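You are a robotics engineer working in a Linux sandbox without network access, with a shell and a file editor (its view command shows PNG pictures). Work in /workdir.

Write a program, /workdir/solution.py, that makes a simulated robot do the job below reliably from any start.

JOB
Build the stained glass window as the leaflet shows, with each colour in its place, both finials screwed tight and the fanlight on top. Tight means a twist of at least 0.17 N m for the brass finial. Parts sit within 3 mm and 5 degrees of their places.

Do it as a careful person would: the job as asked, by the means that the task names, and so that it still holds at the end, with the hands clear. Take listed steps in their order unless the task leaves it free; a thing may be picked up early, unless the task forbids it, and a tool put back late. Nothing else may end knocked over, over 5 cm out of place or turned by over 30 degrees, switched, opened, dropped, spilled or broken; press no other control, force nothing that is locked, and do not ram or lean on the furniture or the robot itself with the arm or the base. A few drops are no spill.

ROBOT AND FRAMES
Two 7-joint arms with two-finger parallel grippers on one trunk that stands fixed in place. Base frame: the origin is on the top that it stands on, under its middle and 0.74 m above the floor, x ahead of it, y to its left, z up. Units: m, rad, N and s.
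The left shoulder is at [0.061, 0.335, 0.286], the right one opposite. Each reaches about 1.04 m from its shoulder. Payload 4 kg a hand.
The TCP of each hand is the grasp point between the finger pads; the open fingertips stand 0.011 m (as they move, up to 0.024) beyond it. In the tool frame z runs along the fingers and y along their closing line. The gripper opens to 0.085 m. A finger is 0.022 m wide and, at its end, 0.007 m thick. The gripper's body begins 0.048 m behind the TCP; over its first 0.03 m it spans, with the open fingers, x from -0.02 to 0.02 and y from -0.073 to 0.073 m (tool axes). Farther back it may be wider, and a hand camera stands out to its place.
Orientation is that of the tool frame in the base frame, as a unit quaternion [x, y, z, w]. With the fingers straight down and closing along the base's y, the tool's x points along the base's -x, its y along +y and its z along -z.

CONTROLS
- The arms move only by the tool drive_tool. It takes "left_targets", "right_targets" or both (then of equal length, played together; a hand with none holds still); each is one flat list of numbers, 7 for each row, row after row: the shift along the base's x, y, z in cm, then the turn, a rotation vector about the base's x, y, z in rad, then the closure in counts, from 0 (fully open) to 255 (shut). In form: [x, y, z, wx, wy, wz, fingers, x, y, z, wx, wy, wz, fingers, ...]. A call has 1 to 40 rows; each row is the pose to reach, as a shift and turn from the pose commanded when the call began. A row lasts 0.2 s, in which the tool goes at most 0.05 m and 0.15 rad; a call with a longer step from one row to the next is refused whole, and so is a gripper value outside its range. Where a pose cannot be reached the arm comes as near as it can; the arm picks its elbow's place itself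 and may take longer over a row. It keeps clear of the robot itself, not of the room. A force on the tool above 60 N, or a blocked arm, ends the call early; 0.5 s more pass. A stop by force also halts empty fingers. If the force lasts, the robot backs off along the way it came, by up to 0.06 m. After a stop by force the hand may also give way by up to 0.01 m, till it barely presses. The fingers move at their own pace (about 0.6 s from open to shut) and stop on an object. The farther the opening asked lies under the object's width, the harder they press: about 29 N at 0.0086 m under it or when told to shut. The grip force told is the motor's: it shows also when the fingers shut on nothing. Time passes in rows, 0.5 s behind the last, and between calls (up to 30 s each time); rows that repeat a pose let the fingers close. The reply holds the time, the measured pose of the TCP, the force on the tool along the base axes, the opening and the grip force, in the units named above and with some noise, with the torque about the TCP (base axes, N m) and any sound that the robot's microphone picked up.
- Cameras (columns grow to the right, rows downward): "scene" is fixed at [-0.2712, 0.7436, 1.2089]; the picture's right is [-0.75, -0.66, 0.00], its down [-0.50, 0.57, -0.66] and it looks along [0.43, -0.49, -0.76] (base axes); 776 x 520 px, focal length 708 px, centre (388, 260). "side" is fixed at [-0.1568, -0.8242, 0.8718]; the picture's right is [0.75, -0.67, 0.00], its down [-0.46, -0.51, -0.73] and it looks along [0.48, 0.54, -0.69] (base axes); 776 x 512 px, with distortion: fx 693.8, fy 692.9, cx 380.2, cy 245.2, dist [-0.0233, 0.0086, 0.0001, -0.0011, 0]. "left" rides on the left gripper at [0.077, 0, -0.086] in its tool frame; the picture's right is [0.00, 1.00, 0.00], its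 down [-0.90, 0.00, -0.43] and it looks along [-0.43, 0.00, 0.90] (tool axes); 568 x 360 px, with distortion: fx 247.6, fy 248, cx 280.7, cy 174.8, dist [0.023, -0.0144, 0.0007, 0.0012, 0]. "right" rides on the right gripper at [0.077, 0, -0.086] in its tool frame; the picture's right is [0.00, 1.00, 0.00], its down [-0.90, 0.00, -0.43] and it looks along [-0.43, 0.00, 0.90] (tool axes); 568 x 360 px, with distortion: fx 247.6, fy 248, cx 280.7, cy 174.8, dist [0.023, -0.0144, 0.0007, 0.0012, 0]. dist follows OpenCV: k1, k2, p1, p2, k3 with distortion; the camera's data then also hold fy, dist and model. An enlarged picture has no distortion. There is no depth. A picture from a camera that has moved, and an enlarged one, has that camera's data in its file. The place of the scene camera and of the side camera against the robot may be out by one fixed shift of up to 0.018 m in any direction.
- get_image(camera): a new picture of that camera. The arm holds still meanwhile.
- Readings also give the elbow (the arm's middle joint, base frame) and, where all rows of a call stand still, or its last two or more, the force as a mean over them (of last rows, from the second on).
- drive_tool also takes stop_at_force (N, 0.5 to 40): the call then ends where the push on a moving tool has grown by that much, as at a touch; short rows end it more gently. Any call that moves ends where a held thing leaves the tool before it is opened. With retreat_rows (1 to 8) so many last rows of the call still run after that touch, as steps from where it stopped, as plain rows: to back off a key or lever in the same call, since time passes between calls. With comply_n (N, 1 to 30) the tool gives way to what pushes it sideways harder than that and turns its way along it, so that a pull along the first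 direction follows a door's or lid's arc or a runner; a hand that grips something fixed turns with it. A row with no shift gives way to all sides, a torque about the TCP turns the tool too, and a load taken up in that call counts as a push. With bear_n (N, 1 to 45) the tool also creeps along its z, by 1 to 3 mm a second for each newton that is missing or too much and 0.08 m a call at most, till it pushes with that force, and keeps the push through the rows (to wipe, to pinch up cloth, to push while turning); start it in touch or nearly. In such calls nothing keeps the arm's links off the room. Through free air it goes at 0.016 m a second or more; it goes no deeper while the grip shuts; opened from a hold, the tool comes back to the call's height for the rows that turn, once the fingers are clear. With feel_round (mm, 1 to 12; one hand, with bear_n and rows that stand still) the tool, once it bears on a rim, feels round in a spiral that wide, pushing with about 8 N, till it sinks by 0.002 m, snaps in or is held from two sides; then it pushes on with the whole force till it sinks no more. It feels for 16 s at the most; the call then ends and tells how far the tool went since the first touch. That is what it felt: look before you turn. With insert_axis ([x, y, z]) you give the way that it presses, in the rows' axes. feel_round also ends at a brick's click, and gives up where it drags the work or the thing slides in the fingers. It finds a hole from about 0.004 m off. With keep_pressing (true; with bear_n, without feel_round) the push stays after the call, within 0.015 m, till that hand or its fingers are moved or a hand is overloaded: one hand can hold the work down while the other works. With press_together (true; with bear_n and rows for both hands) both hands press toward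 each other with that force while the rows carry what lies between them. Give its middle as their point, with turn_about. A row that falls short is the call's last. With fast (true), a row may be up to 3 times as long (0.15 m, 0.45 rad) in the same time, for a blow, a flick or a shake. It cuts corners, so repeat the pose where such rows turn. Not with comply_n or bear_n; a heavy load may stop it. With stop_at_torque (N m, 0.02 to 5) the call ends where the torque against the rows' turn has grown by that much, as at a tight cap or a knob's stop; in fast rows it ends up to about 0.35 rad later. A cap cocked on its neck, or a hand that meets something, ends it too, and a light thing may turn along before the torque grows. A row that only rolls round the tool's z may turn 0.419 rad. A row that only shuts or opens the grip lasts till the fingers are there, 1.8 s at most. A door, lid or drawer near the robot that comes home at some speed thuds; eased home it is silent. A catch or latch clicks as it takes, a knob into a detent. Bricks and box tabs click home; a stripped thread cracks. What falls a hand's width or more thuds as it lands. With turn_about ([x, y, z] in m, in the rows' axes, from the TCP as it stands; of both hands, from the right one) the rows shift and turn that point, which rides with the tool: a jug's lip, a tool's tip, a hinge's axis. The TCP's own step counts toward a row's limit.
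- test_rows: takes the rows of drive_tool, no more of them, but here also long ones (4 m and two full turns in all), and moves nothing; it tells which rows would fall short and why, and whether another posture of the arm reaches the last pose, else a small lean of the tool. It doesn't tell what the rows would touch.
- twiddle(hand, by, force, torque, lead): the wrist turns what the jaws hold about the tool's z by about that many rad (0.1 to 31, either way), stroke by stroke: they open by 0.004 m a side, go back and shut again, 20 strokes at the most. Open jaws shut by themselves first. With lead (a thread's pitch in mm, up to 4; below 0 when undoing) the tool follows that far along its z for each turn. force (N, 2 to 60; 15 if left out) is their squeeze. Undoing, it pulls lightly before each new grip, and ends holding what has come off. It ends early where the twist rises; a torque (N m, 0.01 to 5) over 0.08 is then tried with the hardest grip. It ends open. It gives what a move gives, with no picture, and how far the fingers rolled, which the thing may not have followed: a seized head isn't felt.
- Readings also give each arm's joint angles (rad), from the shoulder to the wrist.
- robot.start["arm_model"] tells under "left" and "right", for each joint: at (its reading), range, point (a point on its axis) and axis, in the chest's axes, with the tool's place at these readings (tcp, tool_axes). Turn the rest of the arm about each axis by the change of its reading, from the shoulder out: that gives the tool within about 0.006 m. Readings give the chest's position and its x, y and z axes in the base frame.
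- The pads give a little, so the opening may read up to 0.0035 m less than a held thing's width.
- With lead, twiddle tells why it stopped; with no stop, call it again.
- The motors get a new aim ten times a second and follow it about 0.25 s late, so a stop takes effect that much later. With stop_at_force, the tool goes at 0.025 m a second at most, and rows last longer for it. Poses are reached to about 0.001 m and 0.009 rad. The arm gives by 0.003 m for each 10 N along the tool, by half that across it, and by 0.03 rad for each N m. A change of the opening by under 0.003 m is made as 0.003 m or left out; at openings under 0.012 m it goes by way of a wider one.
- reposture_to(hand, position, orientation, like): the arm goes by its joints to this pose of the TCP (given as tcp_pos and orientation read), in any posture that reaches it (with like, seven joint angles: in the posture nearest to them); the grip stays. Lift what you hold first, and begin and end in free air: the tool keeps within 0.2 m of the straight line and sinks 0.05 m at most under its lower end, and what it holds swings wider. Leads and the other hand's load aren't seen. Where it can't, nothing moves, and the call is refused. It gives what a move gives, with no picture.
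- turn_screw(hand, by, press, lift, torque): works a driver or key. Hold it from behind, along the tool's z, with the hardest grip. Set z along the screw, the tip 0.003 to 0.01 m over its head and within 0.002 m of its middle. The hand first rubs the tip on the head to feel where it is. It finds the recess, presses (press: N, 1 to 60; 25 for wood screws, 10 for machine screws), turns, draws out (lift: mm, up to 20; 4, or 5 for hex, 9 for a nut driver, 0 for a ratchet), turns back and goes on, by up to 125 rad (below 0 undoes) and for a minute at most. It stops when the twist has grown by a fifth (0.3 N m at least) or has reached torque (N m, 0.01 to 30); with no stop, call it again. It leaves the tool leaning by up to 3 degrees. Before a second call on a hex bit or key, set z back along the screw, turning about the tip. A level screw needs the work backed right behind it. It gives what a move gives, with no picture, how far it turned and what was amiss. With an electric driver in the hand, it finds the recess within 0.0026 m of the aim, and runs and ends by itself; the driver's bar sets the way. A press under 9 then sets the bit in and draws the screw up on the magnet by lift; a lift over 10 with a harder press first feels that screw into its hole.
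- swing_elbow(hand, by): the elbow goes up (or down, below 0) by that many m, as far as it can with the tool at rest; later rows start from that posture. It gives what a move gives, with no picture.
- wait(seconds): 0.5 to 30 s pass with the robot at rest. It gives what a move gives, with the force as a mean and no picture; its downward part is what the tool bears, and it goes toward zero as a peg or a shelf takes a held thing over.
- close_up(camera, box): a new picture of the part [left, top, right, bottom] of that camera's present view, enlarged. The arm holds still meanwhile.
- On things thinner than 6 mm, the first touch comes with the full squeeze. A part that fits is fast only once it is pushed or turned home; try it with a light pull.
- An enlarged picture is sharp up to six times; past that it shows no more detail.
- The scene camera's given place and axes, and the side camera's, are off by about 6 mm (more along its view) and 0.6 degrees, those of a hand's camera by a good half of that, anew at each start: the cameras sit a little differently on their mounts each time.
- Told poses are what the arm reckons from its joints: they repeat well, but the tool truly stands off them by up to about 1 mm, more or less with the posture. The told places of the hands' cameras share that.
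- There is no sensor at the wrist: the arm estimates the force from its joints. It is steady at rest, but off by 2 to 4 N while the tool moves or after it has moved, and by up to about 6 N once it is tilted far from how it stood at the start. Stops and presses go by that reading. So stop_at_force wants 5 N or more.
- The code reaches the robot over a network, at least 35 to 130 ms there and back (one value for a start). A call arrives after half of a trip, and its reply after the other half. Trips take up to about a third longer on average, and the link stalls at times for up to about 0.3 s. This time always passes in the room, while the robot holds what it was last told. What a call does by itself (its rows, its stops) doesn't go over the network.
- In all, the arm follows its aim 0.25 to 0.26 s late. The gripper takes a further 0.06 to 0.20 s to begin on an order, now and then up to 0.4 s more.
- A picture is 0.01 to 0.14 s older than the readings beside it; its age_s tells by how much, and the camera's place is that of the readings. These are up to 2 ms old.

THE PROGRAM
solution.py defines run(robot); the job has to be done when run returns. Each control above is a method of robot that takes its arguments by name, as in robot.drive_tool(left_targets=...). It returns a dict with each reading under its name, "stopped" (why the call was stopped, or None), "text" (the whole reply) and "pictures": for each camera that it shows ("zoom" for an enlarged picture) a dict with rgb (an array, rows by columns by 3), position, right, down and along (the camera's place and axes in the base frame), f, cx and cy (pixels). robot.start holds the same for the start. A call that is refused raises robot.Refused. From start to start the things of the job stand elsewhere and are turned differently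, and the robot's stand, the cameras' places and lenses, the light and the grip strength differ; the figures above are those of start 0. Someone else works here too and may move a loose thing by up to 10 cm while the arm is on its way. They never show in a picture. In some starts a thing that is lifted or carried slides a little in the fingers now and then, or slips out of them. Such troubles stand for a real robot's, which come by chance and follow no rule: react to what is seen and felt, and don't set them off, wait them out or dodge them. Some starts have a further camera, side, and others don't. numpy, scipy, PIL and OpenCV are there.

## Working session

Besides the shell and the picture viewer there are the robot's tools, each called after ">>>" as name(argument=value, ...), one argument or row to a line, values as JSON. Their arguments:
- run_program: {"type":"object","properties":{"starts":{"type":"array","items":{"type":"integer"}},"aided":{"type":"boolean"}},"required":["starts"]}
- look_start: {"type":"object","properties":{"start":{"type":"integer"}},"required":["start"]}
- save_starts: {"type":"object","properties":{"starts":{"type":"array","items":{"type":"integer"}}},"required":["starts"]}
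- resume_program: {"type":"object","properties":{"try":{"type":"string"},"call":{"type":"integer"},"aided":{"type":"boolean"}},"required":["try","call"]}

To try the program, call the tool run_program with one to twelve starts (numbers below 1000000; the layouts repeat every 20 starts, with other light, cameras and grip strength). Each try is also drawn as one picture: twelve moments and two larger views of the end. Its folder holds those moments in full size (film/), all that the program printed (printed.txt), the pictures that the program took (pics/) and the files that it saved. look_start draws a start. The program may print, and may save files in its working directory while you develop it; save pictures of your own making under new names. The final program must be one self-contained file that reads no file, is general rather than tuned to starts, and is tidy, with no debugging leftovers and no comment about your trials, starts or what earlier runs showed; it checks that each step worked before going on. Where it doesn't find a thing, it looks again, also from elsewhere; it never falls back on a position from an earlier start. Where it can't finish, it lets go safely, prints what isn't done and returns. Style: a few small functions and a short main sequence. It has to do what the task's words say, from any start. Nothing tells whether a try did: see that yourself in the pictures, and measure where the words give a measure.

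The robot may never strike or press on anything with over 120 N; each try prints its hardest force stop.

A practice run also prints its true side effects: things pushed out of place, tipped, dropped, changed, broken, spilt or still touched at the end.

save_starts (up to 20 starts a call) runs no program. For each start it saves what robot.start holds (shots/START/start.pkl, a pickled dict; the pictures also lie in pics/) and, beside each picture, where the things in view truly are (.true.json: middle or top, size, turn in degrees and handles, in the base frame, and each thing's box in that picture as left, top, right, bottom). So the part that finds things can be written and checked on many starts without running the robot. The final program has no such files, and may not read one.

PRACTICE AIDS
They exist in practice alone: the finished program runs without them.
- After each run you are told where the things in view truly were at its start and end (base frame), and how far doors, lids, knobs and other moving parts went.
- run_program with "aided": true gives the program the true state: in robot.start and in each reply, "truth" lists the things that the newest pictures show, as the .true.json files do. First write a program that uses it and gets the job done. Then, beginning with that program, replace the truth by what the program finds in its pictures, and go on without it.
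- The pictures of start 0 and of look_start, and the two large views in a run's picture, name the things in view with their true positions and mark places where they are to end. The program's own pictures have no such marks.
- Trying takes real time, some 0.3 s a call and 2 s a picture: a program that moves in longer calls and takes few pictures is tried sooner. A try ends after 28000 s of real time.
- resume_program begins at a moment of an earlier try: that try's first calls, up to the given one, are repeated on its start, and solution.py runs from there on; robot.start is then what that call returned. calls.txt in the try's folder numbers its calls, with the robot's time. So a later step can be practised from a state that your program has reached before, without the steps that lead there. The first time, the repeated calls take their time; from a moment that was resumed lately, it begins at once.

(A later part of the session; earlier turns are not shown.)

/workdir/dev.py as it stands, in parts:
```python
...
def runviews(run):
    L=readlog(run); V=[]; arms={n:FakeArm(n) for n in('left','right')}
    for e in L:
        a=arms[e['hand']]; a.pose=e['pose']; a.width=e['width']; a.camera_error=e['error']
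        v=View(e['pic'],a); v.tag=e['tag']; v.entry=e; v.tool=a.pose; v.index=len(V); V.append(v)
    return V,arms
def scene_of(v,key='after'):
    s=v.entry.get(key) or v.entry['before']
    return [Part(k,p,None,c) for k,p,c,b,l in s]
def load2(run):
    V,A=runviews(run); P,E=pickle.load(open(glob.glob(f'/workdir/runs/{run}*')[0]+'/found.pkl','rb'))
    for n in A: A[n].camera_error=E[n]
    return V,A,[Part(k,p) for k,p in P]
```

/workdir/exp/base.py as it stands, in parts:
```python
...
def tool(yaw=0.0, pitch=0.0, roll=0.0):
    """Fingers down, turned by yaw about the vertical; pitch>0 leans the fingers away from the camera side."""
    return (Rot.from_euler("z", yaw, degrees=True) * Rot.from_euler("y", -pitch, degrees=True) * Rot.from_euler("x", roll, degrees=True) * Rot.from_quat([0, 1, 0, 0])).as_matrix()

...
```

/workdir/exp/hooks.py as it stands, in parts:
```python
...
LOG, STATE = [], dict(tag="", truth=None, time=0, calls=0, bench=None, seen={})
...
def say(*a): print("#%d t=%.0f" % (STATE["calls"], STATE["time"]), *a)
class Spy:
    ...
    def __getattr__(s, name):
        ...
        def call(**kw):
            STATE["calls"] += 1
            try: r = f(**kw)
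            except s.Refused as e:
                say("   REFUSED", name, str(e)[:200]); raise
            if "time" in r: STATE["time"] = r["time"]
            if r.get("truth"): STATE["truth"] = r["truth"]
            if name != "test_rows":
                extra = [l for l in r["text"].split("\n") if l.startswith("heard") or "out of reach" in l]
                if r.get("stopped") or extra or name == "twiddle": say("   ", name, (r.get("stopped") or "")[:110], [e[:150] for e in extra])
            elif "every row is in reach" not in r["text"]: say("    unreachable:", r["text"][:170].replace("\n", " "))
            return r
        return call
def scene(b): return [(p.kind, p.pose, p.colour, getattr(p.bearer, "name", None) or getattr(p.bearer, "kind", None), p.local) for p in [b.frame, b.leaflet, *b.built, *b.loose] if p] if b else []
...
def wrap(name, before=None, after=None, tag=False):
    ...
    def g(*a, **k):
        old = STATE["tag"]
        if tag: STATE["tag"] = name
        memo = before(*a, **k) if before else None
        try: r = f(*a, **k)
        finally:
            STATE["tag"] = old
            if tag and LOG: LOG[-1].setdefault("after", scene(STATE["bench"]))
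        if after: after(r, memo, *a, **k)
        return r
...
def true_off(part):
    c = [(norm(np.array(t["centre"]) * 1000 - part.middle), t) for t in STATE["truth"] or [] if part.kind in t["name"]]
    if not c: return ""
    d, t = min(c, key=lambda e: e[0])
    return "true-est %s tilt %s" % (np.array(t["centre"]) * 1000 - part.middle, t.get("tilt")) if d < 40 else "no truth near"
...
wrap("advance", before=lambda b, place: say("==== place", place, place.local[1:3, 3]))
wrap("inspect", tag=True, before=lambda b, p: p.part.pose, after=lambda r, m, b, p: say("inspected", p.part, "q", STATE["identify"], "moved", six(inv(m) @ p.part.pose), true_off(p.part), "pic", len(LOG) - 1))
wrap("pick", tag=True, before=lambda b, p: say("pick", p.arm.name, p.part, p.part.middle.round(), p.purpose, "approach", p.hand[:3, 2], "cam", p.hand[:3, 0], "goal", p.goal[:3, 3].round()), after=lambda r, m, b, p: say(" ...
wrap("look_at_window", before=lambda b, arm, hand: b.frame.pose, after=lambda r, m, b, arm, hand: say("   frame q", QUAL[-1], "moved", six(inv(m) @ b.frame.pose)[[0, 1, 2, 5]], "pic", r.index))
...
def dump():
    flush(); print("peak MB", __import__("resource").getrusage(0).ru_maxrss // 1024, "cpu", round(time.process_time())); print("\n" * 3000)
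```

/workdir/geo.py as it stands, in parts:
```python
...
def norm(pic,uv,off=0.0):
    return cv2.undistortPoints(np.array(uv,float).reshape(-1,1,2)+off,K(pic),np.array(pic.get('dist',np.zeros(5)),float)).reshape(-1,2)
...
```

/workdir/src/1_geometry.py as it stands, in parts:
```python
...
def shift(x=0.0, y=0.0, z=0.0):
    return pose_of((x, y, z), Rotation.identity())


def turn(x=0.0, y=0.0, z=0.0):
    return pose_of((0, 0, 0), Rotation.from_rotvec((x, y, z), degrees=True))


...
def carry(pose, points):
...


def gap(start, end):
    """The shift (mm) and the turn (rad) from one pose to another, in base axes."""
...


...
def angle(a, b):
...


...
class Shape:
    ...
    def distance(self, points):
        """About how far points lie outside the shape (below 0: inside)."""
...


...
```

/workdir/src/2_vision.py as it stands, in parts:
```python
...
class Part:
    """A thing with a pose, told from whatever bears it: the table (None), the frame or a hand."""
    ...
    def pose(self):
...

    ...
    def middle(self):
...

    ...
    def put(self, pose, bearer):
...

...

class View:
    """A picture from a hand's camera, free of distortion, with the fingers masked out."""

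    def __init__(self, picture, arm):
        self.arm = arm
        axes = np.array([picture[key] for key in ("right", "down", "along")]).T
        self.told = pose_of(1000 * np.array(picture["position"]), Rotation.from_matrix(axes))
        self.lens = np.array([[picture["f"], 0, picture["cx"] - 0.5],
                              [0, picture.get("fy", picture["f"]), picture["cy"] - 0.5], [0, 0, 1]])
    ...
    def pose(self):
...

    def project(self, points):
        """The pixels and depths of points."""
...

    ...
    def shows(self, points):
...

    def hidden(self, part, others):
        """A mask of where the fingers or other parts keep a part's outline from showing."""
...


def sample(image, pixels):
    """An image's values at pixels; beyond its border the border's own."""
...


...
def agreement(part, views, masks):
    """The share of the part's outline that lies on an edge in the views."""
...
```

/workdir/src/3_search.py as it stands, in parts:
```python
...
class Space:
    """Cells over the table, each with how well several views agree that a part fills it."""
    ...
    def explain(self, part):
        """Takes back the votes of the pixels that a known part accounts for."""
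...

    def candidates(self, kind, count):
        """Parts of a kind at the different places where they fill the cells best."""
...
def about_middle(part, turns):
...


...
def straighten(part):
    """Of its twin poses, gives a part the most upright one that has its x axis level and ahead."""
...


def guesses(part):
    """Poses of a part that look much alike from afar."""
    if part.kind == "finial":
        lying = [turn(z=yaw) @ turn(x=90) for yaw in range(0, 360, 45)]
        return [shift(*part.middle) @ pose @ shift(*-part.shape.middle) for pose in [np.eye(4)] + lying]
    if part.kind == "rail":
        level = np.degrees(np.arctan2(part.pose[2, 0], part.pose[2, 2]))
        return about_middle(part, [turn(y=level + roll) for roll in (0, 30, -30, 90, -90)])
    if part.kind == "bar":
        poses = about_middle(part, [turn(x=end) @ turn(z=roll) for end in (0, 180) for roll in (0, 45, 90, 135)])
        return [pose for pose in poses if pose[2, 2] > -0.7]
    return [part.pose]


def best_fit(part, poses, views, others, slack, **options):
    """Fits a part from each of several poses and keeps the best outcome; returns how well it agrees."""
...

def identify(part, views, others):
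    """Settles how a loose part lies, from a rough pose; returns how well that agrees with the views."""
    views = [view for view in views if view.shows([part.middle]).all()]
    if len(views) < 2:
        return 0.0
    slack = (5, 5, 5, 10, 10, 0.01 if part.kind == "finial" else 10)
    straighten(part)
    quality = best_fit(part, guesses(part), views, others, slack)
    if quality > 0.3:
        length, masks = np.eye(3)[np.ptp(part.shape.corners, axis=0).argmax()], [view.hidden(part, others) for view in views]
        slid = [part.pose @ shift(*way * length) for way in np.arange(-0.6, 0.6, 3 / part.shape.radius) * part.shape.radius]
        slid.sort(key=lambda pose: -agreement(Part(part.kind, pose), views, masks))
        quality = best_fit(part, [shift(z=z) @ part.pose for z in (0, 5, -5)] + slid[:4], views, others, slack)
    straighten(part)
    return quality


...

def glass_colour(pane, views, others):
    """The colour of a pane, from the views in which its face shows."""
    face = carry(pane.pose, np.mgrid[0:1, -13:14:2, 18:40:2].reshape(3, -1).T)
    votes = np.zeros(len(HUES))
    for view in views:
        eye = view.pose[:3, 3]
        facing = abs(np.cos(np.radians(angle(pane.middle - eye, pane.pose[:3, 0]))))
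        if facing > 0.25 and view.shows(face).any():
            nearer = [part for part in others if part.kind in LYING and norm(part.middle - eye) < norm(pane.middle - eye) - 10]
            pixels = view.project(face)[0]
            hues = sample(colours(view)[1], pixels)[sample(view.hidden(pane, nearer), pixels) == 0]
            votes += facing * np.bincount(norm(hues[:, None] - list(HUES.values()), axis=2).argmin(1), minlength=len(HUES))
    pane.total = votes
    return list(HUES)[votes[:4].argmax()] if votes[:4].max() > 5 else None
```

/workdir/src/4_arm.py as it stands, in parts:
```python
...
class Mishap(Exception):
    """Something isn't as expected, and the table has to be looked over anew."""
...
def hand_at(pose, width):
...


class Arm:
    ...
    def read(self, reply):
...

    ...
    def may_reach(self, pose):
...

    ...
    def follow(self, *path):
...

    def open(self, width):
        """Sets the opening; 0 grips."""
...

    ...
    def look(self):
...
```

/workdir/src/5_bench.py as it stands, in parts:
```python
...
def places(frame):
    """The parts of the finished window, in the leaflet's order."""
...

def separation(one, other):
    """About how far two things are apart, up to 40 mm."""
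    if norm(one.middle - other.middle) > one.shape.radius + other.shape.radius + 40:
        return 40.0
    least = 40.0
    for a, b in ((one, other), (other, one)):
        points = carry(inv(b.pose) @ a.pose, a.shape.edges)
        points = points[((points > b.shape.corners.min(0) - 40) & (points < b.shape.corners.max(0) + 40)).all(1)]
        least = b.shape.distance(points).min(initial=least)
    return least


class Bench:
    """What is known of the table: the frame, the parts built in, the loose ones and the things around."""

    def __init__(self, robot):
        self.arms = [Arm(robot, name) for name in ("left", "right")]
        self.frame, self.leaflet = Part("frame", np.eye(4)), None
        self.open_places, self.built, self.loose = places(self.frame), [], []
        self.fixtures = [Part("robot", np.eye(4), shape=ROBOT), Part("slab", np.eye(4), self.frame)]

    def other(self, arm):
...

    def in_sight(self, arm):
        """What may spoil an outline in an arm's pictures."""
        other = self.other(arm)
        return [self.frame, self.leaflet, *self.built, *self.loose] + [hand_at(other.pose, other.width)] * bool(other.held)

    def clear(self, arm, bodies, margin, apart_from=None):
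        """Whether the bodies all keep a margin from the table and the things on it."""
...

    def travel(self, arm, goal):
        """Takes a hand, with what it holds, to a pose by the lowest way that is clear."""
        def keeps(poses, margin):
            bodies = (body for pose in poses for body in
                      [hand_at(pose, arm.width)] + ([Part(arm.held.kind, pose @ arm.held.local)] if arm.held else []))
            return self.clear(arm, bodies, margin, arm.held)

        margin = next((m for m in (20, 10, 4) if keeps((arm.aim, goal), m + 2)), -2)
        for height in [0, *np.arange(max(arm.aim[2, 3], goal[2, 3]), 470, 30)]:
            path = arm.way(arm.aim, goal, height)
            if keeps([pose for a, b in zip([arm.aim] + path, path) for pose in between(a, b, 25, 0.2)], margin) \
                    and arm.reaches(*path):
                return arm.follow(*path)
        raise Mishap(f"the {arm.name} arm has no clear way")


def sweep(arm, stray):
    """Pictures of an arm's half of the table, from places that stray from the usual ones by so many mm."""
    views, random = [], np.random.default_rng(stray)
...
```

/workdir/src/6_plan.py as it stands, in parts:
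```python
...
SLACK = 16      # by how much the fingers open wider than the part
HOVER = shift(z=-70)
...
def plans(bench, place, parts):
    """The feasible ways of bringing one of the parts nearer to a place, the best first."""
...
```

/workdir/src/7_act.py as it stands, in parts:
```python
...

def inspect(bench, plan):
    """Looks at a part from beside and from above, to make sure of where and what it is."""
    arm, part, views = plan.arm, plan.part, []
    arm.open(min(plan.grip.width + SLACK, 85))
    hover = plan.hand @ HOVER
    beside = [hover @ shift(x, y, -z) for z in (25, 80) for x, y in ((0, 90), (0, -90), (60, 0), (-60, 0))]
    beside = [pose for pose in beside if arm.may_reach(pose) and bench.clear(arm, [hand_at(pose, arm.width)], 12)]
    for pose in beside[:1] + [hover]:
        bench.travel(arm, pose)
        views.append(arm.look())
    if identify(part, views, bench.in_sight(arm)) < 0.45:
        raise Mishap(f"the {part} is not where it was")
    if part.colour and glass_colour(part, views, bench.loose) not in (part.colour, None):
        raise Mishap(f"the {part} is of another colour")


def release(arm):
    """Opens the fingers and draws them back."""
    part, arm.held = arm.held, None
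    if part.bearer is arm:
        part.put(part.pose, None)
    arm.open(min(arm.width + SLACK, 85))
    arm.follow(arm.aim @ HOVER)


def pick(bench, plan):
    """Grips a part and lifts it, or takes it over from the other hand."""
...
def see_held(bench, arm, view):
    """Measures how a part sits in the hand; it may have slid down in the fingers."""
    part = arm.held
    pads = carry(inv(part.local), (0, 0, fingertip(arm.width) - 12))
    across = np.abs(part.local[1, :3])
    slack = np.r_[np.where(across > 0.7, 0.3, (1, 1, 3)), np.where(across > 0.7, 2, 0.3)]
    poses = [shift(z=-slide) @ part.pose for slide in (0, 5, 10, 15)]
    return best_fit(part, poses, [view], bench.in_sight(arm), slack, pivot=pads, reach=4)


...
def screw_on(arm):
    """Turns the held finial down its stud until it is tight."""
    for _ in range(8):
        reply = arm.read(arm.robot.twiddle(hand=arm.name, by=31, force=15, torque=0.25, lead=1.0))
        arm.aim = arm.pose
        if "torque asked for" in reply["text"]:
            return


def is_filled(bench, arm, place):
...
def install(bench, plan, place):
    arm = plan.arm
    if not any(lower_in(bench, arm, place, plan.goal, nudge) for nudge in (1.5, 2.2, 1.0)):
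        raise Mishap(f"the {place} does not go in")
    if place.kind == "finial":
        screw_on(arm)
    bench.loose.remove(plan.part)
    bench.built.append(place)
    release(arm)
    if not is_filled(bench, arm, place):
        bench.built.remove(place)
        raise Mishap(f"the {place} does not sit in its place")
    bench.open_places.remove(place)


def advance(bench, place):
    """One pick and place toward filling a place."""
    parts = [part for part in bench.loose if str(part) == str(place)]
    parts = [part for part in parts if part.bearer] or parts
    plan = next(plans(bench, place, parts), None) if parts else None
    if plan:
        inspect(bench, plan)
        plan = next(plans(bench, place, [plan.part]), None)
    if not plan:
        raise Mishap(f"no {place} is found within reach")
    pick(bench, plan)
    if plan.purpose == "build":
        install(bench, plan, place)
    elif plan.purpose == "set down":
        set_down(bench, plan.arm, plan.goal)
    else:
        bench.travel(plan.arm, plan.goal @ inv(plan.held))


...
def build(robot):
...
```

View /workdir/tmp/a.png

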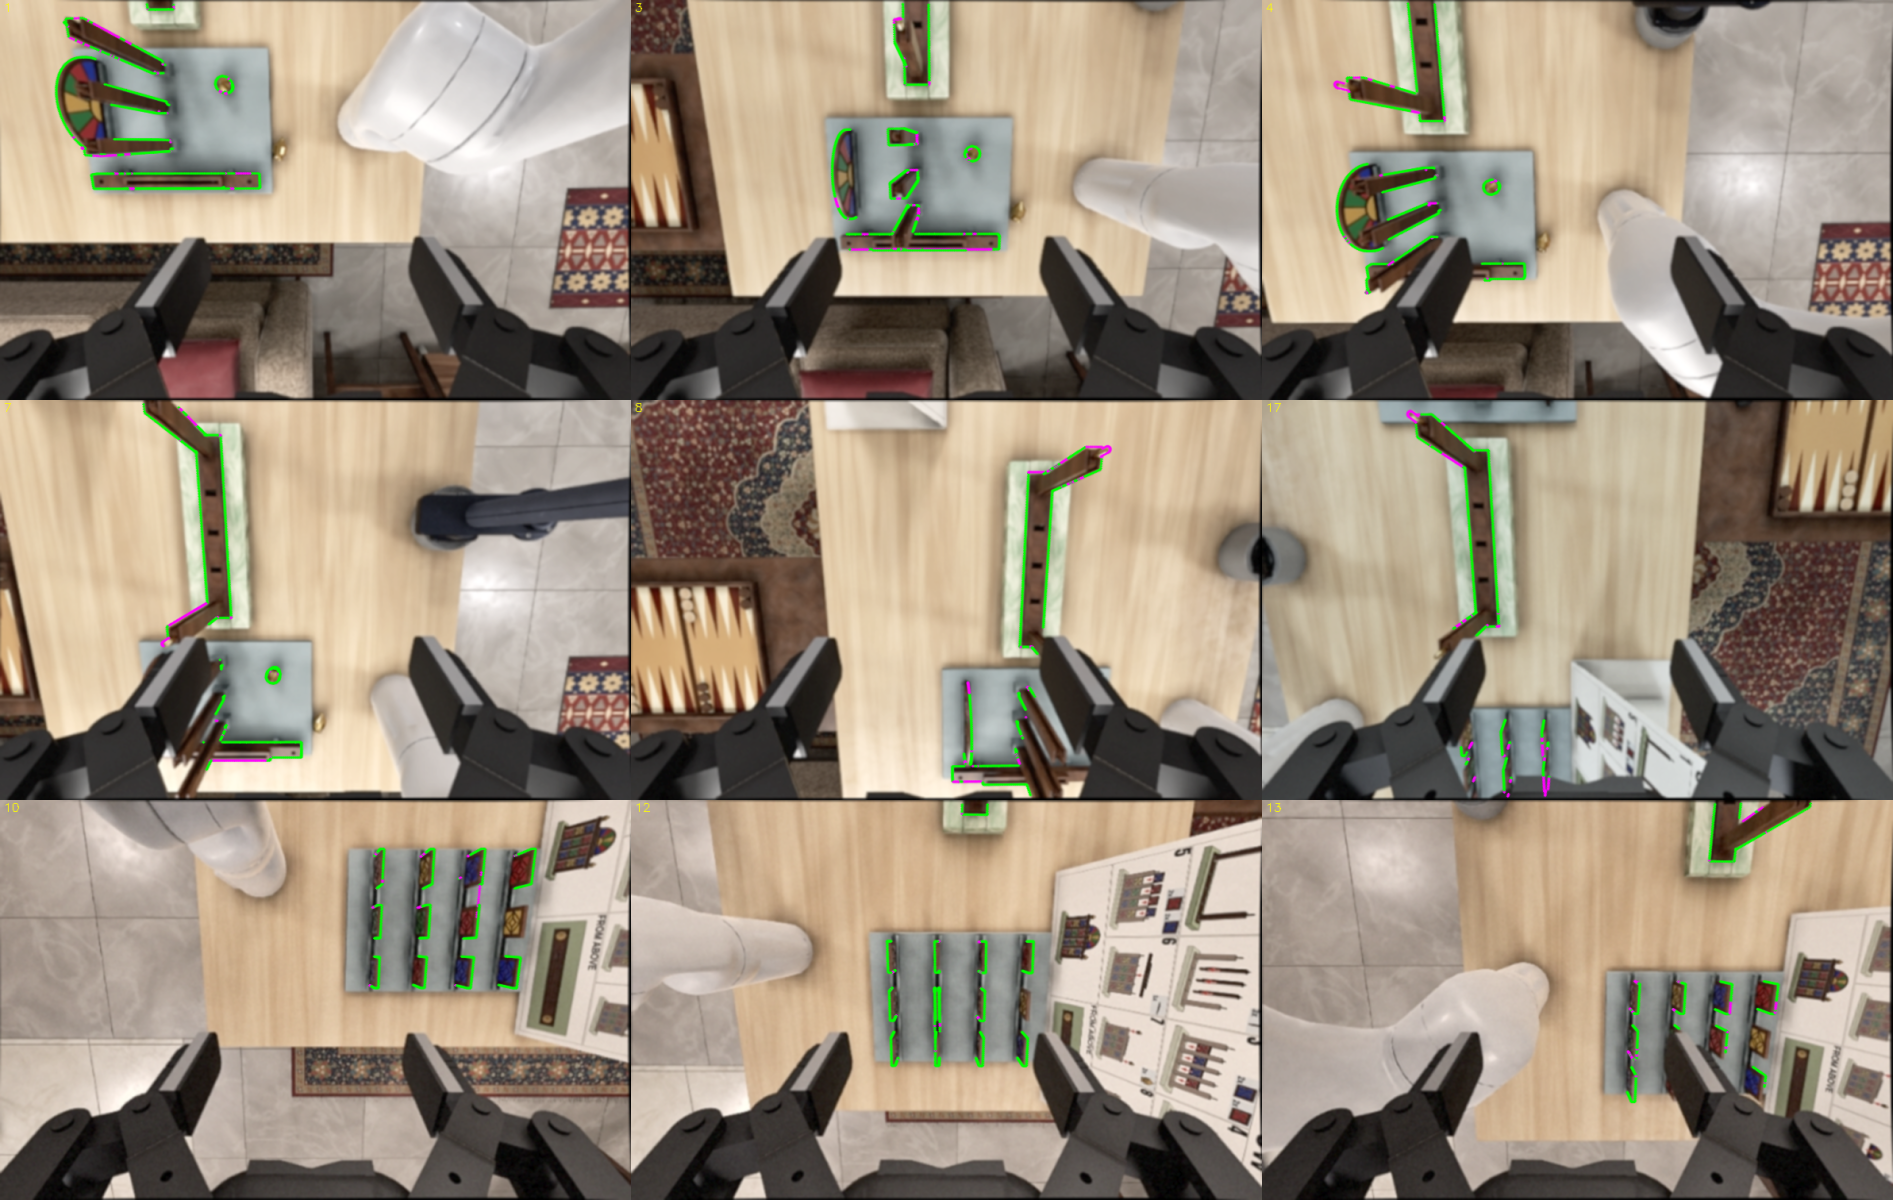

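```bash
cd /workdir && python3 - <<'EOF'
s=open('src/3_search.py').read()
a=s.index('def identify'); b=s.index('def glass_colour')
s=s[:a]+'''def slides(part, views, others):
    """Poses that a part takes when shifted up, down or along itself; of the last only the likeliest."""
    length, masks = np.eye(3)[np.ptp(part.shape.corners, axis=0).argmax()], [view.hidden(part, others) for view in views]
    slid = [part.pose @ shift(*way * length) for way in np.arange(-0.6, 0.6, 3 / part.shape.radius) * part.shape.radius]
    slid.sort(key=lambda pose: -agreement(Part(part.kind, pose), views, masks))
    return [shift(z=z) @ part.pose for z in (0, 5, -5)] + slid[:3]


def identify(part, views, others):
    """Settles how a loose part lies, from a rough pose; returns how well that agrees with the views."""
    views = [view for view in views if view.shows([part.middle]).all()]
    slack, quality = (5, 5, 5, 10, 10, 0.01 if part.kind == "finial" else 10), 0.0
    for _ in range(3 * (len(views) > 1)):
        before = quality
        straighten(part)
        quality = best_fit(part, [shift(z=max(-Part(part.kind, pose).bottom, 0)) @ pose for pose in guesses(part)], views, others, slack)
        if quality > 0.3:
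            quality = best_fit(part, slides(part, views, others), views, others, slack)
        if not max(0.3, before + 0.02) < quality < 0.75:
            break
    straighten(part)
    return quality + 0.15 * (part.kind == "finial")      # the gleam of brass blots out some of its outline


def rests(part, others):
    """Whether a part is low enough to lie on the table or in a holder, or else touches something."""
    return -6 < part.bottom < 35 or part.bottom > 0 and any(separation(part, other) < 3 for other in others)


def overlap(part, other):
    return (other.shape.distance(carry(inv(other.pose) @ part.pose, part.shape.edges)) < 1).mean() > 0.15


def find_parts(views, known, kinds):
    """Finds loose parts of the listed kinds, the clearest first."""
    space, found = Space(views), []
    for part in known:
        space.explain(part)
    for needed in (0.7, 0.6, 0.55, 0.5):
        for kind in ("bar", "rail", "fanlight", "pane", "finial"):
            missing = kinds.count(kind) - sum(part.kind == kind for part in found)
            rated = [(identify(part, views, known + found), part) for part in space.candidates(kind, missing and missing + 2)]
            if kind=="finial" and rated: print("     finials", [(round(float(q),2),p.middle.round().tolist()) for q,p in rated])
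            for quality, part in sorted(rated, key=lambda entry: -entry[0]):
                if missing and quality > needed and rests(part, known) and not any(overlap(part, other) for other in known + found):
                    missing -= 1
                    found.append(part)
                    space.explain(part)
                    part.note = (needed, round(float(quality), 2))
    for part in found:
        part.quality = identify(part, views, known + found)
    return found


'''+s[b:]
open('src/3_search.py','w').write(s)
s=open('src/5_bench.py').read()
a=s.index('def separation'); b=s.index('class Bench')
sep=s[a:b]; s=s[:a]+s[b:]
open('src/5_bench.py','w').write(s)
s=open('src/2_vision.py').read()
s=s.replace('class View:',sep+'class View:')
open('src/2_vision.py','w').write(s)
EOF
(./py tmp/t5.py 015_start1 016_start3 016_start5 016_start6 016_start8 > tmp/o1.txt 2>&1 &) ; ./py tmp/t5.py 013_start2 013_start7 013_start10 013_start13 013_start16 013_start19 > tmp/o2.txt 2>&1; cat tmp/o1.txt tmp/o2.txt | grep -v '  left\|  right' | cut -c1-210
```

```text
015_start1 frame [380.32 -27.53   0.2 ] 0.65 [(-32.0), (413.0), (-28.0), (413.0), (-28.0), (-469.0)] 4
     finials [(0.85, [208.0, -17.0, 11.0]), (0.65, [242.0, 323.0, 19.0]), (0.37, [222.0, -14.0, 32.0]), (0.4, [480.0, -476.0, 26.0])]
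     finials [(0.68, [242.0, 322.0, 20.0]), (0.4, [479.0, -472.0, 32.0]), (0.48, [470.0, -467.0, 48.0])]
  found 19 in 103 leaflet [ 529.93 -458.29    0.03]
   fanlight (0.7, 0.86) 0.91 [495. 260.  52.] up [ 0. -0.  1.] x [ 1. -0. -0.]  
   finial (0.7, 0.85) 0.84 [208. -17.  11.] up [-0.16 -0.99 -0.04] x [ 0.99 -0.16 -0.  ]  
   rail (0.6, 0.72) 0.7 [463. 436.  13.] up [ 0.07  1.   -0.06] x [-0.   -0.06 -1.  ]  
   finial (0.6, 0.68) 0.67 [242. 322.  20.] up [ 0.99  0.12 -0.11] x [ 0.12 -0.99 -0.01]  
   pane (0.55, 0.59) 0.6 [ 479. -470.   32.] up [ 0.01 -0.01  1.  ] x [ 1.    0.02 -0.01] ('yellow', array([-0.65,  0.13, -0.96])) yellow
016_start3 frame [378.11  22.06   0.38] 0.51 [(24.0), (370.0), (22.0), (369.0), (20.0), (374.0)] 4
     finials [(0.97, [290.0, 275.0, 26.0]), (0.94, [290.0, 345.0, 26.0]), (0.97, [290.0, 275.0, 26.0]), (0.93, [290.0, 345.0, 26.0])]
  found 19 in 105 leaflet [ 526.2  -410.32    0.09]
   fanlight (0.7, 0.86) 0.85 [495. 310.  51.] up [ 0. -0.  1.] x [ 1. -0. -0.]  
   finial (0.7, 0.97) 0.97 [290. 275.  26.] up [ 0.02 -0.02  1.  ] x [ 1.    0.09 -0.02]  
   finial (0.7, 0.94) 1.03 [290. 345.  26.] up [ 0.04 -0.05  1.  ] x [ 0.98  0.17 -0.04]  
   bar (0.6, 0.6) 0.75 [390. 370.  97.] up [0.   0.01 1.  ] x [ 0.05  1.   -0.01] ('groove', array([ 0.33,  0.04, -5.24])) 
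   rail (0.6, 0.74) 0.79 [342. 368.  18.] up [-0.27  0.02  0.96] x [ 0.96 -0.06  0.27]  
016_start5 frame [382.99  17.94   0.31] 0.46 [(16.0), (424.0), (16.0), (421.0), (18.0), (423.0)] 3
     finials [(1.01, [290.0, 275.0, 26.0]), (0.64, [208.0, 376.0, 18.0]), (0.6, [209.0, 374.0, 19.0]), (0.38, [475.0, -424.0, 36.0])]
     finials [(0.65, [209.0, 376.0, 22.0]), (0.63, [210.0, 375.0, 24.0]), (0.65, [208.0, 383.0, 17.0])]
  found 19 in 85 leaflet [ 533.   -413.31    0.1 ]
   rail (0.7, 0.75) 0.83 [380. 430.  28.] up [0.   0.03 1.  ] x [ 0.   -1.    0.03]  
   fanlight (0.7, 0.9) 0.92 [495. 311.  51.] up [0. 0. 1.] x [ 1.  0. -0.]  
   finial (0.7, 1.01) 1.01 [290. 275.  26.] up [ 0.01 -0.03  1.  ] x [ 1.    0.09 -0.01]  
   finial (0.6, 0.65) 0.65 [208. 384.  16.] up [-0.09 -0.14  0.99] x [ 0.87 -0.5   0.01]  
016_start6 frame [380.88  19.29   0.18] 0.7 [(19.0), (429.0), (18.0), (428.0), (20.0), (428.0)] 3
     finials [(0.94, [230.0, 356.0, 20.0]), (0.81, [282.0, 71.0, 12.0]), (0.81, [282.0, 71.0, 12.0]), (0.45, [478.0, -425.0, 37.0])]
  found 19 in 80 leaflet [ 532.72 -413.72   -1.05]
   rail (0.7, 0.74) 0.82 [380. 429.  27.] up [-0.   -0.28  0.96] x [ 0.   -0.96 -0.28]  
   fanlight (0.7, 0.84) 0.84 [495. 310.  52.] up [-0. -0.  1.] x [1. 0. 0.]  
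   finial (0.7, 0.94) 0.94 [230. 356.  19.] up [-0.89 -0.44 -0.04] x [-0.44  0.9  -0.04]  
   finial (0.7, 0.81) 0.8 [282.  71.  12.] up [ 0.75  0.66 -0.04] x [-0.66  0.75 -0.  ]  
016_start8 frame [393.42  28.22  -1.01] 0.71 [(28.0), (431.0), (27.0), (427.0), (28.0), (428.0)] 4
     finials [(1.0, [289.0, 275.0, 25.0]), (0.87, [260.0, 358.0, 19.0]), (0.4, [479.0, -424.0, 27.0]), (0.96, [289.0, 275.0, 27.0])]
  found 19 in 78 leaflet [ 528.61 -409.71   -0.91]
   rail (0.7, 0.75) 0.81 [379. 430.  28.] up [ 0.   -0.01  1.  ] x [ 0.   -1.   -0.01]  
   fanlight (0.7, 0.91) 0.93 [495. 310.  51.] up [-0. -0.  1.] x [1. 0. 0.]  
   finial (0.7, 1.0) 1.0 [289. 275.  25.] up [-0.   -0.06  1.  ] x [ 1.   -0.09 -0.  ]  
   finial (0.7, 0.87) 0.87 [260. 357.  19.] up [-0.15  0.98 -0.12] x [ 0.99  0.15 -0.01]  
013_start2 frame [387.86  31.76  -2.62] 0.57 [(32.0), (336.0), (32.0), (412.0), (28.0), (333.0)] 4
     finials [(0.76, [286.0, 36.0, 12.0]), (0.79, [251.0, 367.0, 20.0]), (0.44, [292.0, 28.0, 28.0]), (0.38, [476.0, -420.0, 37.0])]
  found 19 in 97 leaflet [ 527.85 -414.83    1.15]
   fanlight (0.7, 0.83) 0.85 [495. 311.  51.] up [-0. -0.  1.] x [1. 0. 0.]  
   finial (0.7, 0.79) 0.79 [252. 367.  20.] up [-0.86  0.49 -0.1 ] x [ 0.5   0.87 -0.02]  
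   finial (0.7, 0.76) 0.76 [286.  36.  12.] up [ 0.55  0.84 -0.01] x [-0.84  0.55 -0.01]  
   rail (0.6, 0.67) 0.7 [446. 401.  19.] up [-0.01  0.    1.  ] x [ 1.   -0.06  0.01]  
013_start7 frame [277.39  20.05   0.39] 0.51 [(19.0), (350.0), (20.0), (347.0), (20.0), (348.0)] 4
     finials [(0.84, [223.0, 262.0, 21.0]), (0.8, [219.0, 369.0, 21.0]), (0.8, [219.0, 369.0, 21.0]), (0.6, [228.0, 266.0, 13.0])]
  found 19 in 92 leaflet [ 439.83 -420.87    0.8 ]
   rail (0.7, 0.83) 0.85 [347. 350.  23.] up [-0.47  0.03  0.88] x [ 0.88 -0.05  0.48]  
   fanlight (0.7, 0.87) 0.86 [395. 311.  52.] up [-0. -0.  1.] x [1. 0. 0.]  
   pane (0.7, 0.87) 0.88 [ 394. -504.   28.] up [-0.02  0.    1.  ] x [1.   0.   0.02] ('blue p', array([ 1.67, -2.25, -4.95])) blue
   pane (0.7, 0.73) 0.76 [ 392. -424.   28.] up [0.02 0.02 1.  ] x [ 1.   -0.01 -0.02] ('yellow', array([ 1.01, -1.66, -4.75])) yellow
   finial (0.7, 0.84) 0.85 [223. 262.  21.] up [-1.    0.09 -0.04] x [-0.09 -1.   -0.  ]  
   finial (0.7, 0.8) 0.84 [219. 369.  20.] up [ 0.8  -0.59  0.05] x [ 0.59  0.8  -0.  ]  
013_start10 frame [384.19  17.34   1.95] 0.49 [(17.0), (426.0), (17.0), (-428.0), (16.0), (-424.0)] 3
     finials [(0.81, [269.0, 333.0, 19.0]), (0.86, [321.0, 268.0, 20.0]), (0.39, [481.0, -423.0, 23.0]), (0.33, [255.0, -425.0, 30.0])]
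  found 19 in 105 leaflet [ 532.38 -417.07   -0.74]
   fanlight (0.7, 0.74) 0.81 [495. 309.  51.] up [-0.  0.  1.] x [ 1. -0.  0.]  
   finial (0.7, 0.86) 0.87 [321. 268.  20.] up [ 0.21 -0.96  0.17] x [ 0.98  0.21 -0.02]  
   finial (0.7, 0.81) 0.81 [269. 333.  19.] up [-0.58  0.8  -0.12] x [-0.81 -0.59 -0.01]  
   rail (0.6, 0.72) 0.77 [380. 429.  26.] up [0.   0.02 1.  ] x [ 0.    1.   -0.02]  
013_start13 frame [329.88  19.83   0.1 ] 0.62 [(20.0), (378.0), (20.0), (376.0), (20.0), (376.0)] 3
     finials [(0.97, [240.0, 275.0, 26.0]), (0.72, [275.0, 351.0, 19.0]), (0.35, [207.0, -420.0, 35.0]), (0.38, [217.0, -409.0, 56.0])]
  found 19 in 77 leaflet [ 477.97 -416.58    0.22]
   rail (0.7, 0.76) 0.83 [281. 436.  26.] up [ 0.   -0.01  1.  ] x [ 0.05 -1.   -0.01]  
   fanlight (0.7, 0.83) 0.83 [445. 310.  50.] up [ 0.01 -0.    1.  ] x [ 1.   -0.   -0.01]  
   finial (0.7, 0.97) 0.97 [240. 275.  26.] up [ 0.02 -0.02  1.  ] x [ 1.    0.09 -0.02]  
   finial (0.7, 0.72) 0.77 [275. 351.  18.] up [ 0.64  0.76 -0.12] x [ 0.77 -0.64 -0.  ]  
013_start16 frame [381.7   19.08  -0.15] 0.66 [(18.0), (462.0), (20.0), (455.0), (16.0), (460.0)] 4
     finials [(0.98, [289.0, 275.0, 27.0]), (0.8, [271.0, 354.0, 21.0]), (0.61, [278.0, 347.0, 28.0]), (0.97, [289.0, 275.0, 27.0])]
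  found 19 in 75 leaflet [ 527.44 -404.94    1.75]
   rail (0.7, 0.73) 0.76 [368. 467.  22.] up [0.05 0.09 0.99] x [ 0.33 -0.94  0.07]  
   fanlight (0.7, 0.87) 0.88 [494. 310.  52.] up [0. 0. 1.] x [ 1.  0. -0.]  
   finial (0.7, 0.98) 0.97 [289. 275.  27.] up [ 0.01 -0.02  1.  ] x [ 1.    0.09 -0.01]  
   finial (0.7, 0.8) 0.79 [271. 354.  21.] up [-0.83 -0.55  0.08] x [-0.55  0.83 -0.02]  
013_start19 frame [379.81  23.08  -0.3 ] 0.5 [(24.0), (431.0), (23.0), (430.0), (20.0), (432.0)] 3
     finials [(0.87, [321.0, 223.0, 21.0]), (0.67, [296.0, 389.0, 15.0]), (0.86, [321.0, 222.0, 22.0]), (0.45, [298.0, 392.0, 44.0])]
     finials [(0.67, [296.0, 390.0, 16.0]), (0.45, [297.0, 390.0, 37.0]), (0.36, [285.0, 416.0, 10.0])]
  found 19 in 88 leaflet [ 535.91 -414.92    1.09]
   rail (0.7, 0.76) 0.83 [380. 431.  28.] up [0.   0.01 1.  ] x [ 0.   -1.    0.01]  
   fanlight (0.7, 0.88) 0.89 [495. 310.  52.] up [0. 0. 1.] x [ 1.    0.01 -0.  ]  
   finial (0.7, 0.87) 0.87 [321. 223.  21.] up [ 0.02 -0.99  0.11] x [ 1.    0.02 -0.  ]  
   finial (0.6, 0.67) 0.67 [296. 390.  15.] up [-0.03 -0.99  0.12] x [-1.    0.03 -0.  ]  
```

```bash
cd /workdir && cat > tmp/g1.py <<'EOF'
from dev import *
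def groove(pose, views, masks):
    total=[]
    for view,hidden in zip(views,masks):
        for face in (pose, pose@turn(z=180)):
            lines=[carry(face,[(x,8.8,z) for z in range(40,170,4)]) for x in (-6.3,0,6.3)]
            rays=view.pose[:3,3]-lines[1]; 
            side=rays@face[:3,1]; across=np.abs(rays@face[:3,0])
            px=[view.project(l)[0] for l in lines]
            ok=(sample(hidden,px[1])==0)&(side>0)&(norm(px[0]-px[2],axis=1)>6)
            b=[np.log(sample(view.rgb,p)[:,0]+4.) for p in px]
            total+=list((np.minimum(b[0],b[2])-b[1])[ok])
    return (len(total),round(float(np.median(total)),2) if total else 0, round(float(np.mean(np.array(total)>.1)),2) if total else 0)
for r in ('015_start1','016_start3','016_start5','016_start6','016_start8','013_start2','013_start7','013_start10','013_start13','013_start16','013_start19'):
    V,A,P=load2(r)
    for p in P:
        if p.kind!='bar': continue
        if abs(p.pose[0,0])<.7: p.local=p.local@turn(z=90)
        W=[v for v in V[:28] if v.shows([p.middle]).all()]; m=[v.hidden(p,P) for v in W]
        print(r,groove(p.pose,W,m),groove(p.pose@turn(z=90),W,m))
V,A=runviews('015_start1')
for ii in ((28,29),(32,33),(56,57)):
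    P=scene_of(V[ii[1]]); p=min([p for p in P if p.kind=='bar'],key=lambda p:norm(p.middle-V[ii[1]].tool[:3,3]))
    W=[V[i] for i in ii]; m=[v.hidden(p,P) for v in W]
    print(groove(p.pose,W,m),groove(p.pose@turn(z=90),W,m))
EOF
./py tmp/g1.py
```

```text
015_start1 (330, 0.71, 0.9) (243, -0.05, 0.0)
015_start1 (173, 0.33, 0.79) (215, -0.05, 0.05)
015_start1 (287, 0.55, 0.73) (234, -0.03, 0.01)
016_start3 (354, 0.53, 0.72) (401, -0.03, 0.05)
016_start3 (286, 0.37, 0.74) (196, -0.13, 0.05)
016_start3 (338, 0.28, 0.68) (234, -0.06, 0.09)
016_start5 (399, 0.69, 0.9) (471, -0.02, 0.02)
016_start5 (331, 0.66, 0.83) (235, -0.06, 0.04)
016_start5 (302, 0.53, 0.76) (191, -0.07, 0.01)
016_start6 (400, 0.8, 0.94) (471, -0.03, 0.0)
016_start6 (337, 0.72, 0.85) (261, -0.07, 0.01)
016_start6 (276, 0.62, 0.78) (195, -0.09, 0.01)
016_start8 (389, 0.82, 0.9) (287, -0.04, 0.0)
016_start8 (266, 0.59, 0.74) (224, -0.07, 0.0)
016_start8 (167, 0.52, 0.75) (166, -0.06, 0.01)
013_start2 (342, 0.75, 0.84) (280, -0.03, 0.0)
013_start2 (176, 0.49, 0.84) (170, -0.1, 0.01)
013_start2 (249, 0.54, 0.82) (236, -0.11, 0.0)
013_start7 (128, 0.59, 0.75) (200, -0.07, 0.01)
013_start7 (301, 0.72, 0.86) (279, -0.06, 0.0)
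013_start7 (269, 0.61, 0.8) (212, -0.07, 0.0)
013_start10 (350, 0.73, 0.9) (307, -0.04, 0.01)
013_start10 (162, 0.39, 0.71) (147, -0.06, 0.0)
013_start10 (225, 0.52, 0.79) (235, -0.07, 0.01)
013_start13 (347, 0.52, 0.8) (260, -0.02, 0.09)
013_start13 (216, 0.29, 0.75) (150, 0.0, 0.17)
013_start13 (163, 0.06, 0.4) (79, -0.02, 0.08)
013_start16 (358, 0.64, 0.9) (311, -0.03, 0.02)
013_start16 (200, 0.53, 0.81) (165, -0.03, 0.01)
013_start16 (228, 0.44, 0.77) (215, -0.06, 0.03)
013_start19 (344, 0.69, 0.87) (298, -0.03, 0.02)
013_start19 (164, 0.48, 0.73) (165, -0.06, 0.0)
013_start19 (213, 0.5, 0.8) (200, -0.06, 0.01)
(65, 0.95, 1.0) (33, -0.02, 0.0)
(66, 0.96, 0.91) (33, -0.02, 0.0)
(66, 0.89, 1.0) (33, -0.02, 0.0)
```

```bash
cd /workdir && python3 - <<'EOF'
s=open('src/3_search.py').read()
s=s.replace('''            if kind=="finial" and rated: print("     finials", [(round(float(q),2),p.middle.round().tolist()) for q,p in rated])\n''','')
s=s.replace("for end in (0, 180) for roll in (0, 45, 90, 135)])","for end in (0, 180) for roll in (0, 45, 90)])")
s=s.replace('''def identify(part''','''def grooves(pose, views, masks):
    """From -1 to 1, how well the views show dark lines where a bar in this pose has its grooves."""
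    dark = []
    for (view, hidden), face in itertools.product(zip(views, masks), (pose, pose @ turn(z=180))):
        left, middle, right = (view.project(carry(face, [(x, 9, z) for z in range(40, 170, 4)]))[0] for x in (-6.3, 0, 6.3))
        shown = (sample(hidden, middle) == 0) & (norm(left - right, axis=1) > 6) & (carry(inv(face), view.pose[:3, 3])[1] > 9)
        red = view.rgb[..., 0]
        dark += list((sample(red, middle) < 0.88 * np.minimum(sample(red, left), sample(red, right)))[shown])
    return (2 * sum(dark) - len(dark)) / (len(dark) + 20)


def identify(part''')
s=s.replace('''            break
    straighten(part)
''','''            break
    if part.kind == "bar":
        masks = [view.hidden(part, others) for view in views]
        part.put(max(about_middle(part, (turn(), turn(z=90))), key=lambda pose: grooves(pose, views, masks)), part.bearer)
    straighten(part)
''')
open('src/3_search.py','w').write(s)

s=open('src/7_act.py').read()
a=s.index('def inspect'); b=s.index('def release(')
s=s[:a]+'''def look_round(bench, plan):
    """Pictures of a part from both sides and from where the hand sets out to take it."""
    arm, hover, views = plan.arm, plan.hand @ HOVER, []
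    arm.open(min(plan.grip.width + SLACK, 85))
    beside = (hover @ shift(x, y, -z) for x, y in ((0, 90), (0, -90), (60, 0), (-60, 0)) for z in (25, 80))
    beside = (pose for pose in beside if arm.may_reach(pose) and bench.clear(arm, [hand_at(pose, arm.width)], 12))
    for pose in beside:
        if len(views) < 2 and all(norm(view.told[:3, 3] - carry(pose, (77, 0, -86))) > 70 for view in views) and bench.travel(arm, pose, False):
            views.append(arm.look())
    bench.travel(arm, hover)
    return views + [arm.look()]


def inspect(bench, place, parts):
    """Picks out a part for a place and makes sure of where and what it is; returns the plan for it."""
    plan, views = first_plan(bench, place, parts), []
    part = plan.part
    for _ in range(3):
        views += look_round(bench, plan)
        quality = identify(part, views, bench.in_sight(plan.arm))
        if quality < 0.4:
            break
        before, plan = plan, first_plan(bench, place, [part])
        way, spin = gap(before.hand, plan.hand)
        if norm(way) < 10 and norm(spin) < 0.15:
            break
    if quality < 0.55:
        raise Mishap(f"the {part} is not where it was")
    if part.colour and glass_colour(part, views, bench.loose) not in (part.colour, None):
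        raise Mishap(f"the {part} is of another colour")
    return plan


'''+s[b:]
a=s.index('def advance'); b=s.index('    if plan.purpose == "build"')
s=s[:a]+'''def advance(bench, place):
    """One pick and place toward filling a place."""
    parts = [part for part in bench.loose if str(part) == str(place)]
    plan = inspect(bench, place, [part for part in parts if part.bearer] or parts)
    bench.tried.append(plan)
    pick(bench, plan)
'''+s[b:]
s=s.replace('''    bench.open_places.remove(place)
''','''    bench.open_places.remove(place)
    bench.tried.clear()
''')
s=s.replace('''    slack = np.r_[np.where(across > 0.7, 0.3, (1, 1, 3)), np.where(across > 0.7, 2, 0.3)]
''','''    slack = np.r_[np.where(across > 0.7, 0.3, (0.7, 0.7, 6)), np.where(across > 0.7, 0.7 if part.kind == "pane" else 2, 0.3)]
''')
s=s.replace('''        if "torque asked for" in reply["text"]:
            return
''','''        if "torque asked for" in reply["text"]:
            return True
    return False
''')
open('src/7_act.py','w').write(s)

s=open('src/6_plan.py').read()
s+='''

def first_plan(bench, place, parts):
    """The best plan; a grip that has gone wrong twice is used only if there is no other."""
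    fallback = None
    for plan in plans(bench, place, parts) if parts else ():
        if sum(old.grip is plan.grip and old.arm is plan.arm for old in bench.tried) < 2:
            return plan
        fallback = fallback or plan
    if not fallback:
        raise Mishap(f"no {place} is found within reach")
    return fallback
'''
open('src/6_plan.py','w').write(s)

s=open('src/5_bench.py').read()
s=s.replace("self.open_places, self.built, self.loose = places(self.frame), [], []","self.open_places, self.built, self.loose, self.tried = places(self.frame), [], [], []")
s=s.replace('''    def travel(self, arm, goal):
        """Takes a hand, with what it holds, to a pose by the lowest way that is clear."""''','''    def travel(self, arm, goal, needed=True):
        """Takes a hand, with what it holds, to a pose by the lowest way that is clear; tells whether there is one."""''')
s=s.replace('''                return arm.follow(*path)
        raise Mishap(f"the {arm.name} arm has no clear way")
''','''                arm.follow(*path)
                return True
        if needed:
            raise Mishap(f"the {arm.name} arm has no clear way")
        return False
''')
s=s.replace("return [self.frame, self.leaflet, *self.built, *self.loose] + [hand_at(other.pose, other.width)] * bool(other.held)",
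"return list(filter(None, [self.frame, self.leaflet, *self.built, *self.loose, other.held and hand_at(other.pose, other.width)]))")
open('src/5_bench.py','w').write(s)

s=open('exp/hooks.py').read()
a=s.index('wrap("inspect"'); b=s.index('wrap("pick"')
s=s[:a]+'''wrap("look_round", tag=True)
def _ident(r, m, part, views, others):
    if STATE["tag"] == "inspect":
        say("inspected", part, "q", round(r, 2), "moved", (part.middle - m[0]).round(1), "turned", round(angle(m[1][:3, 2], part.pose[:3, 2])), round(angle(m[1][:3, 0], part.pose[:3, 0])), "up", part.pose[:3, 2], true_off(part), "pics", views[0].index, views[-1].index)
        LOG[-1]["after"] = scene(STATE["bench"])
wrap("identify", before=lambda p, *a: (p.middle, p.pose), after=_ident)
wrap("inspect", tag=True)
'''+s[b:]
s=s.replace('''if r.get("stopped") or extra or name == "twiddle": say("   ", name, (r.get("stopped") or "")[:110], [e[:150] for e in extra])''',
'''if name == "twiddle": extra = [r["text"].split("\\n")[0], r[kw["hand"] + "_tcp_pos"].__repr__()]
                if r.get("stopped") or extra: say("   ", name, (r.get("stopped") or "")[:70], [e[:260] for e in extra])''')
s=s.replace('''say("    unreachable:", r["text"][:170].replace("\\n", " "))''','''say("    unreachable:", r["text"][:110].replace("\\n", " "))''')
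s=s.replace('''if tag and LOG: LOG[-1].setdefault("after", scene(STATE["bench"]))''','''if tag and LOG and LOG[-1]: LOG[-1].setdefault("after", scene(STATE["bench"]))''')
open('exp/hooks.py','w').write(s)
EOF
cat > exp/top.py <<'EOF'
LIMIT = 4
_adv = advance
def advance(bench, place):
    if place.kind == "pane":
        bench.open_places[:] = [p for p in bench.open_places if p.kind != "pane"]
        bench.fixtures += [p for p in bench.loose if p.kind == "pane"]
        bench.loose[:] = [p for p in bench.loose if p.kind != "pane"]
        return
    _adv(bench, place)
def run(robot):
    t = time.time()
    try: build(Spy(robot))
    except Enough: print("ENOUGH")
    except Exception: traceback.print_exc(file=__import__("sys").stdout)
    finally: print("real", round(time.time() - t)); dump()
EOF
./mk top; cat > pr <<'EOF'
#!/bin/bash
# pr RUN [grep -v pattern]
for d in /workdir/runs/$1*; do echo "--- $d"; grep -v '^$' $d/printed.txt | grep -v "${2:-^$}" | cut -c1-${W:-200}; done
EOF
chmod +x pr
```

```text
(no output)
```

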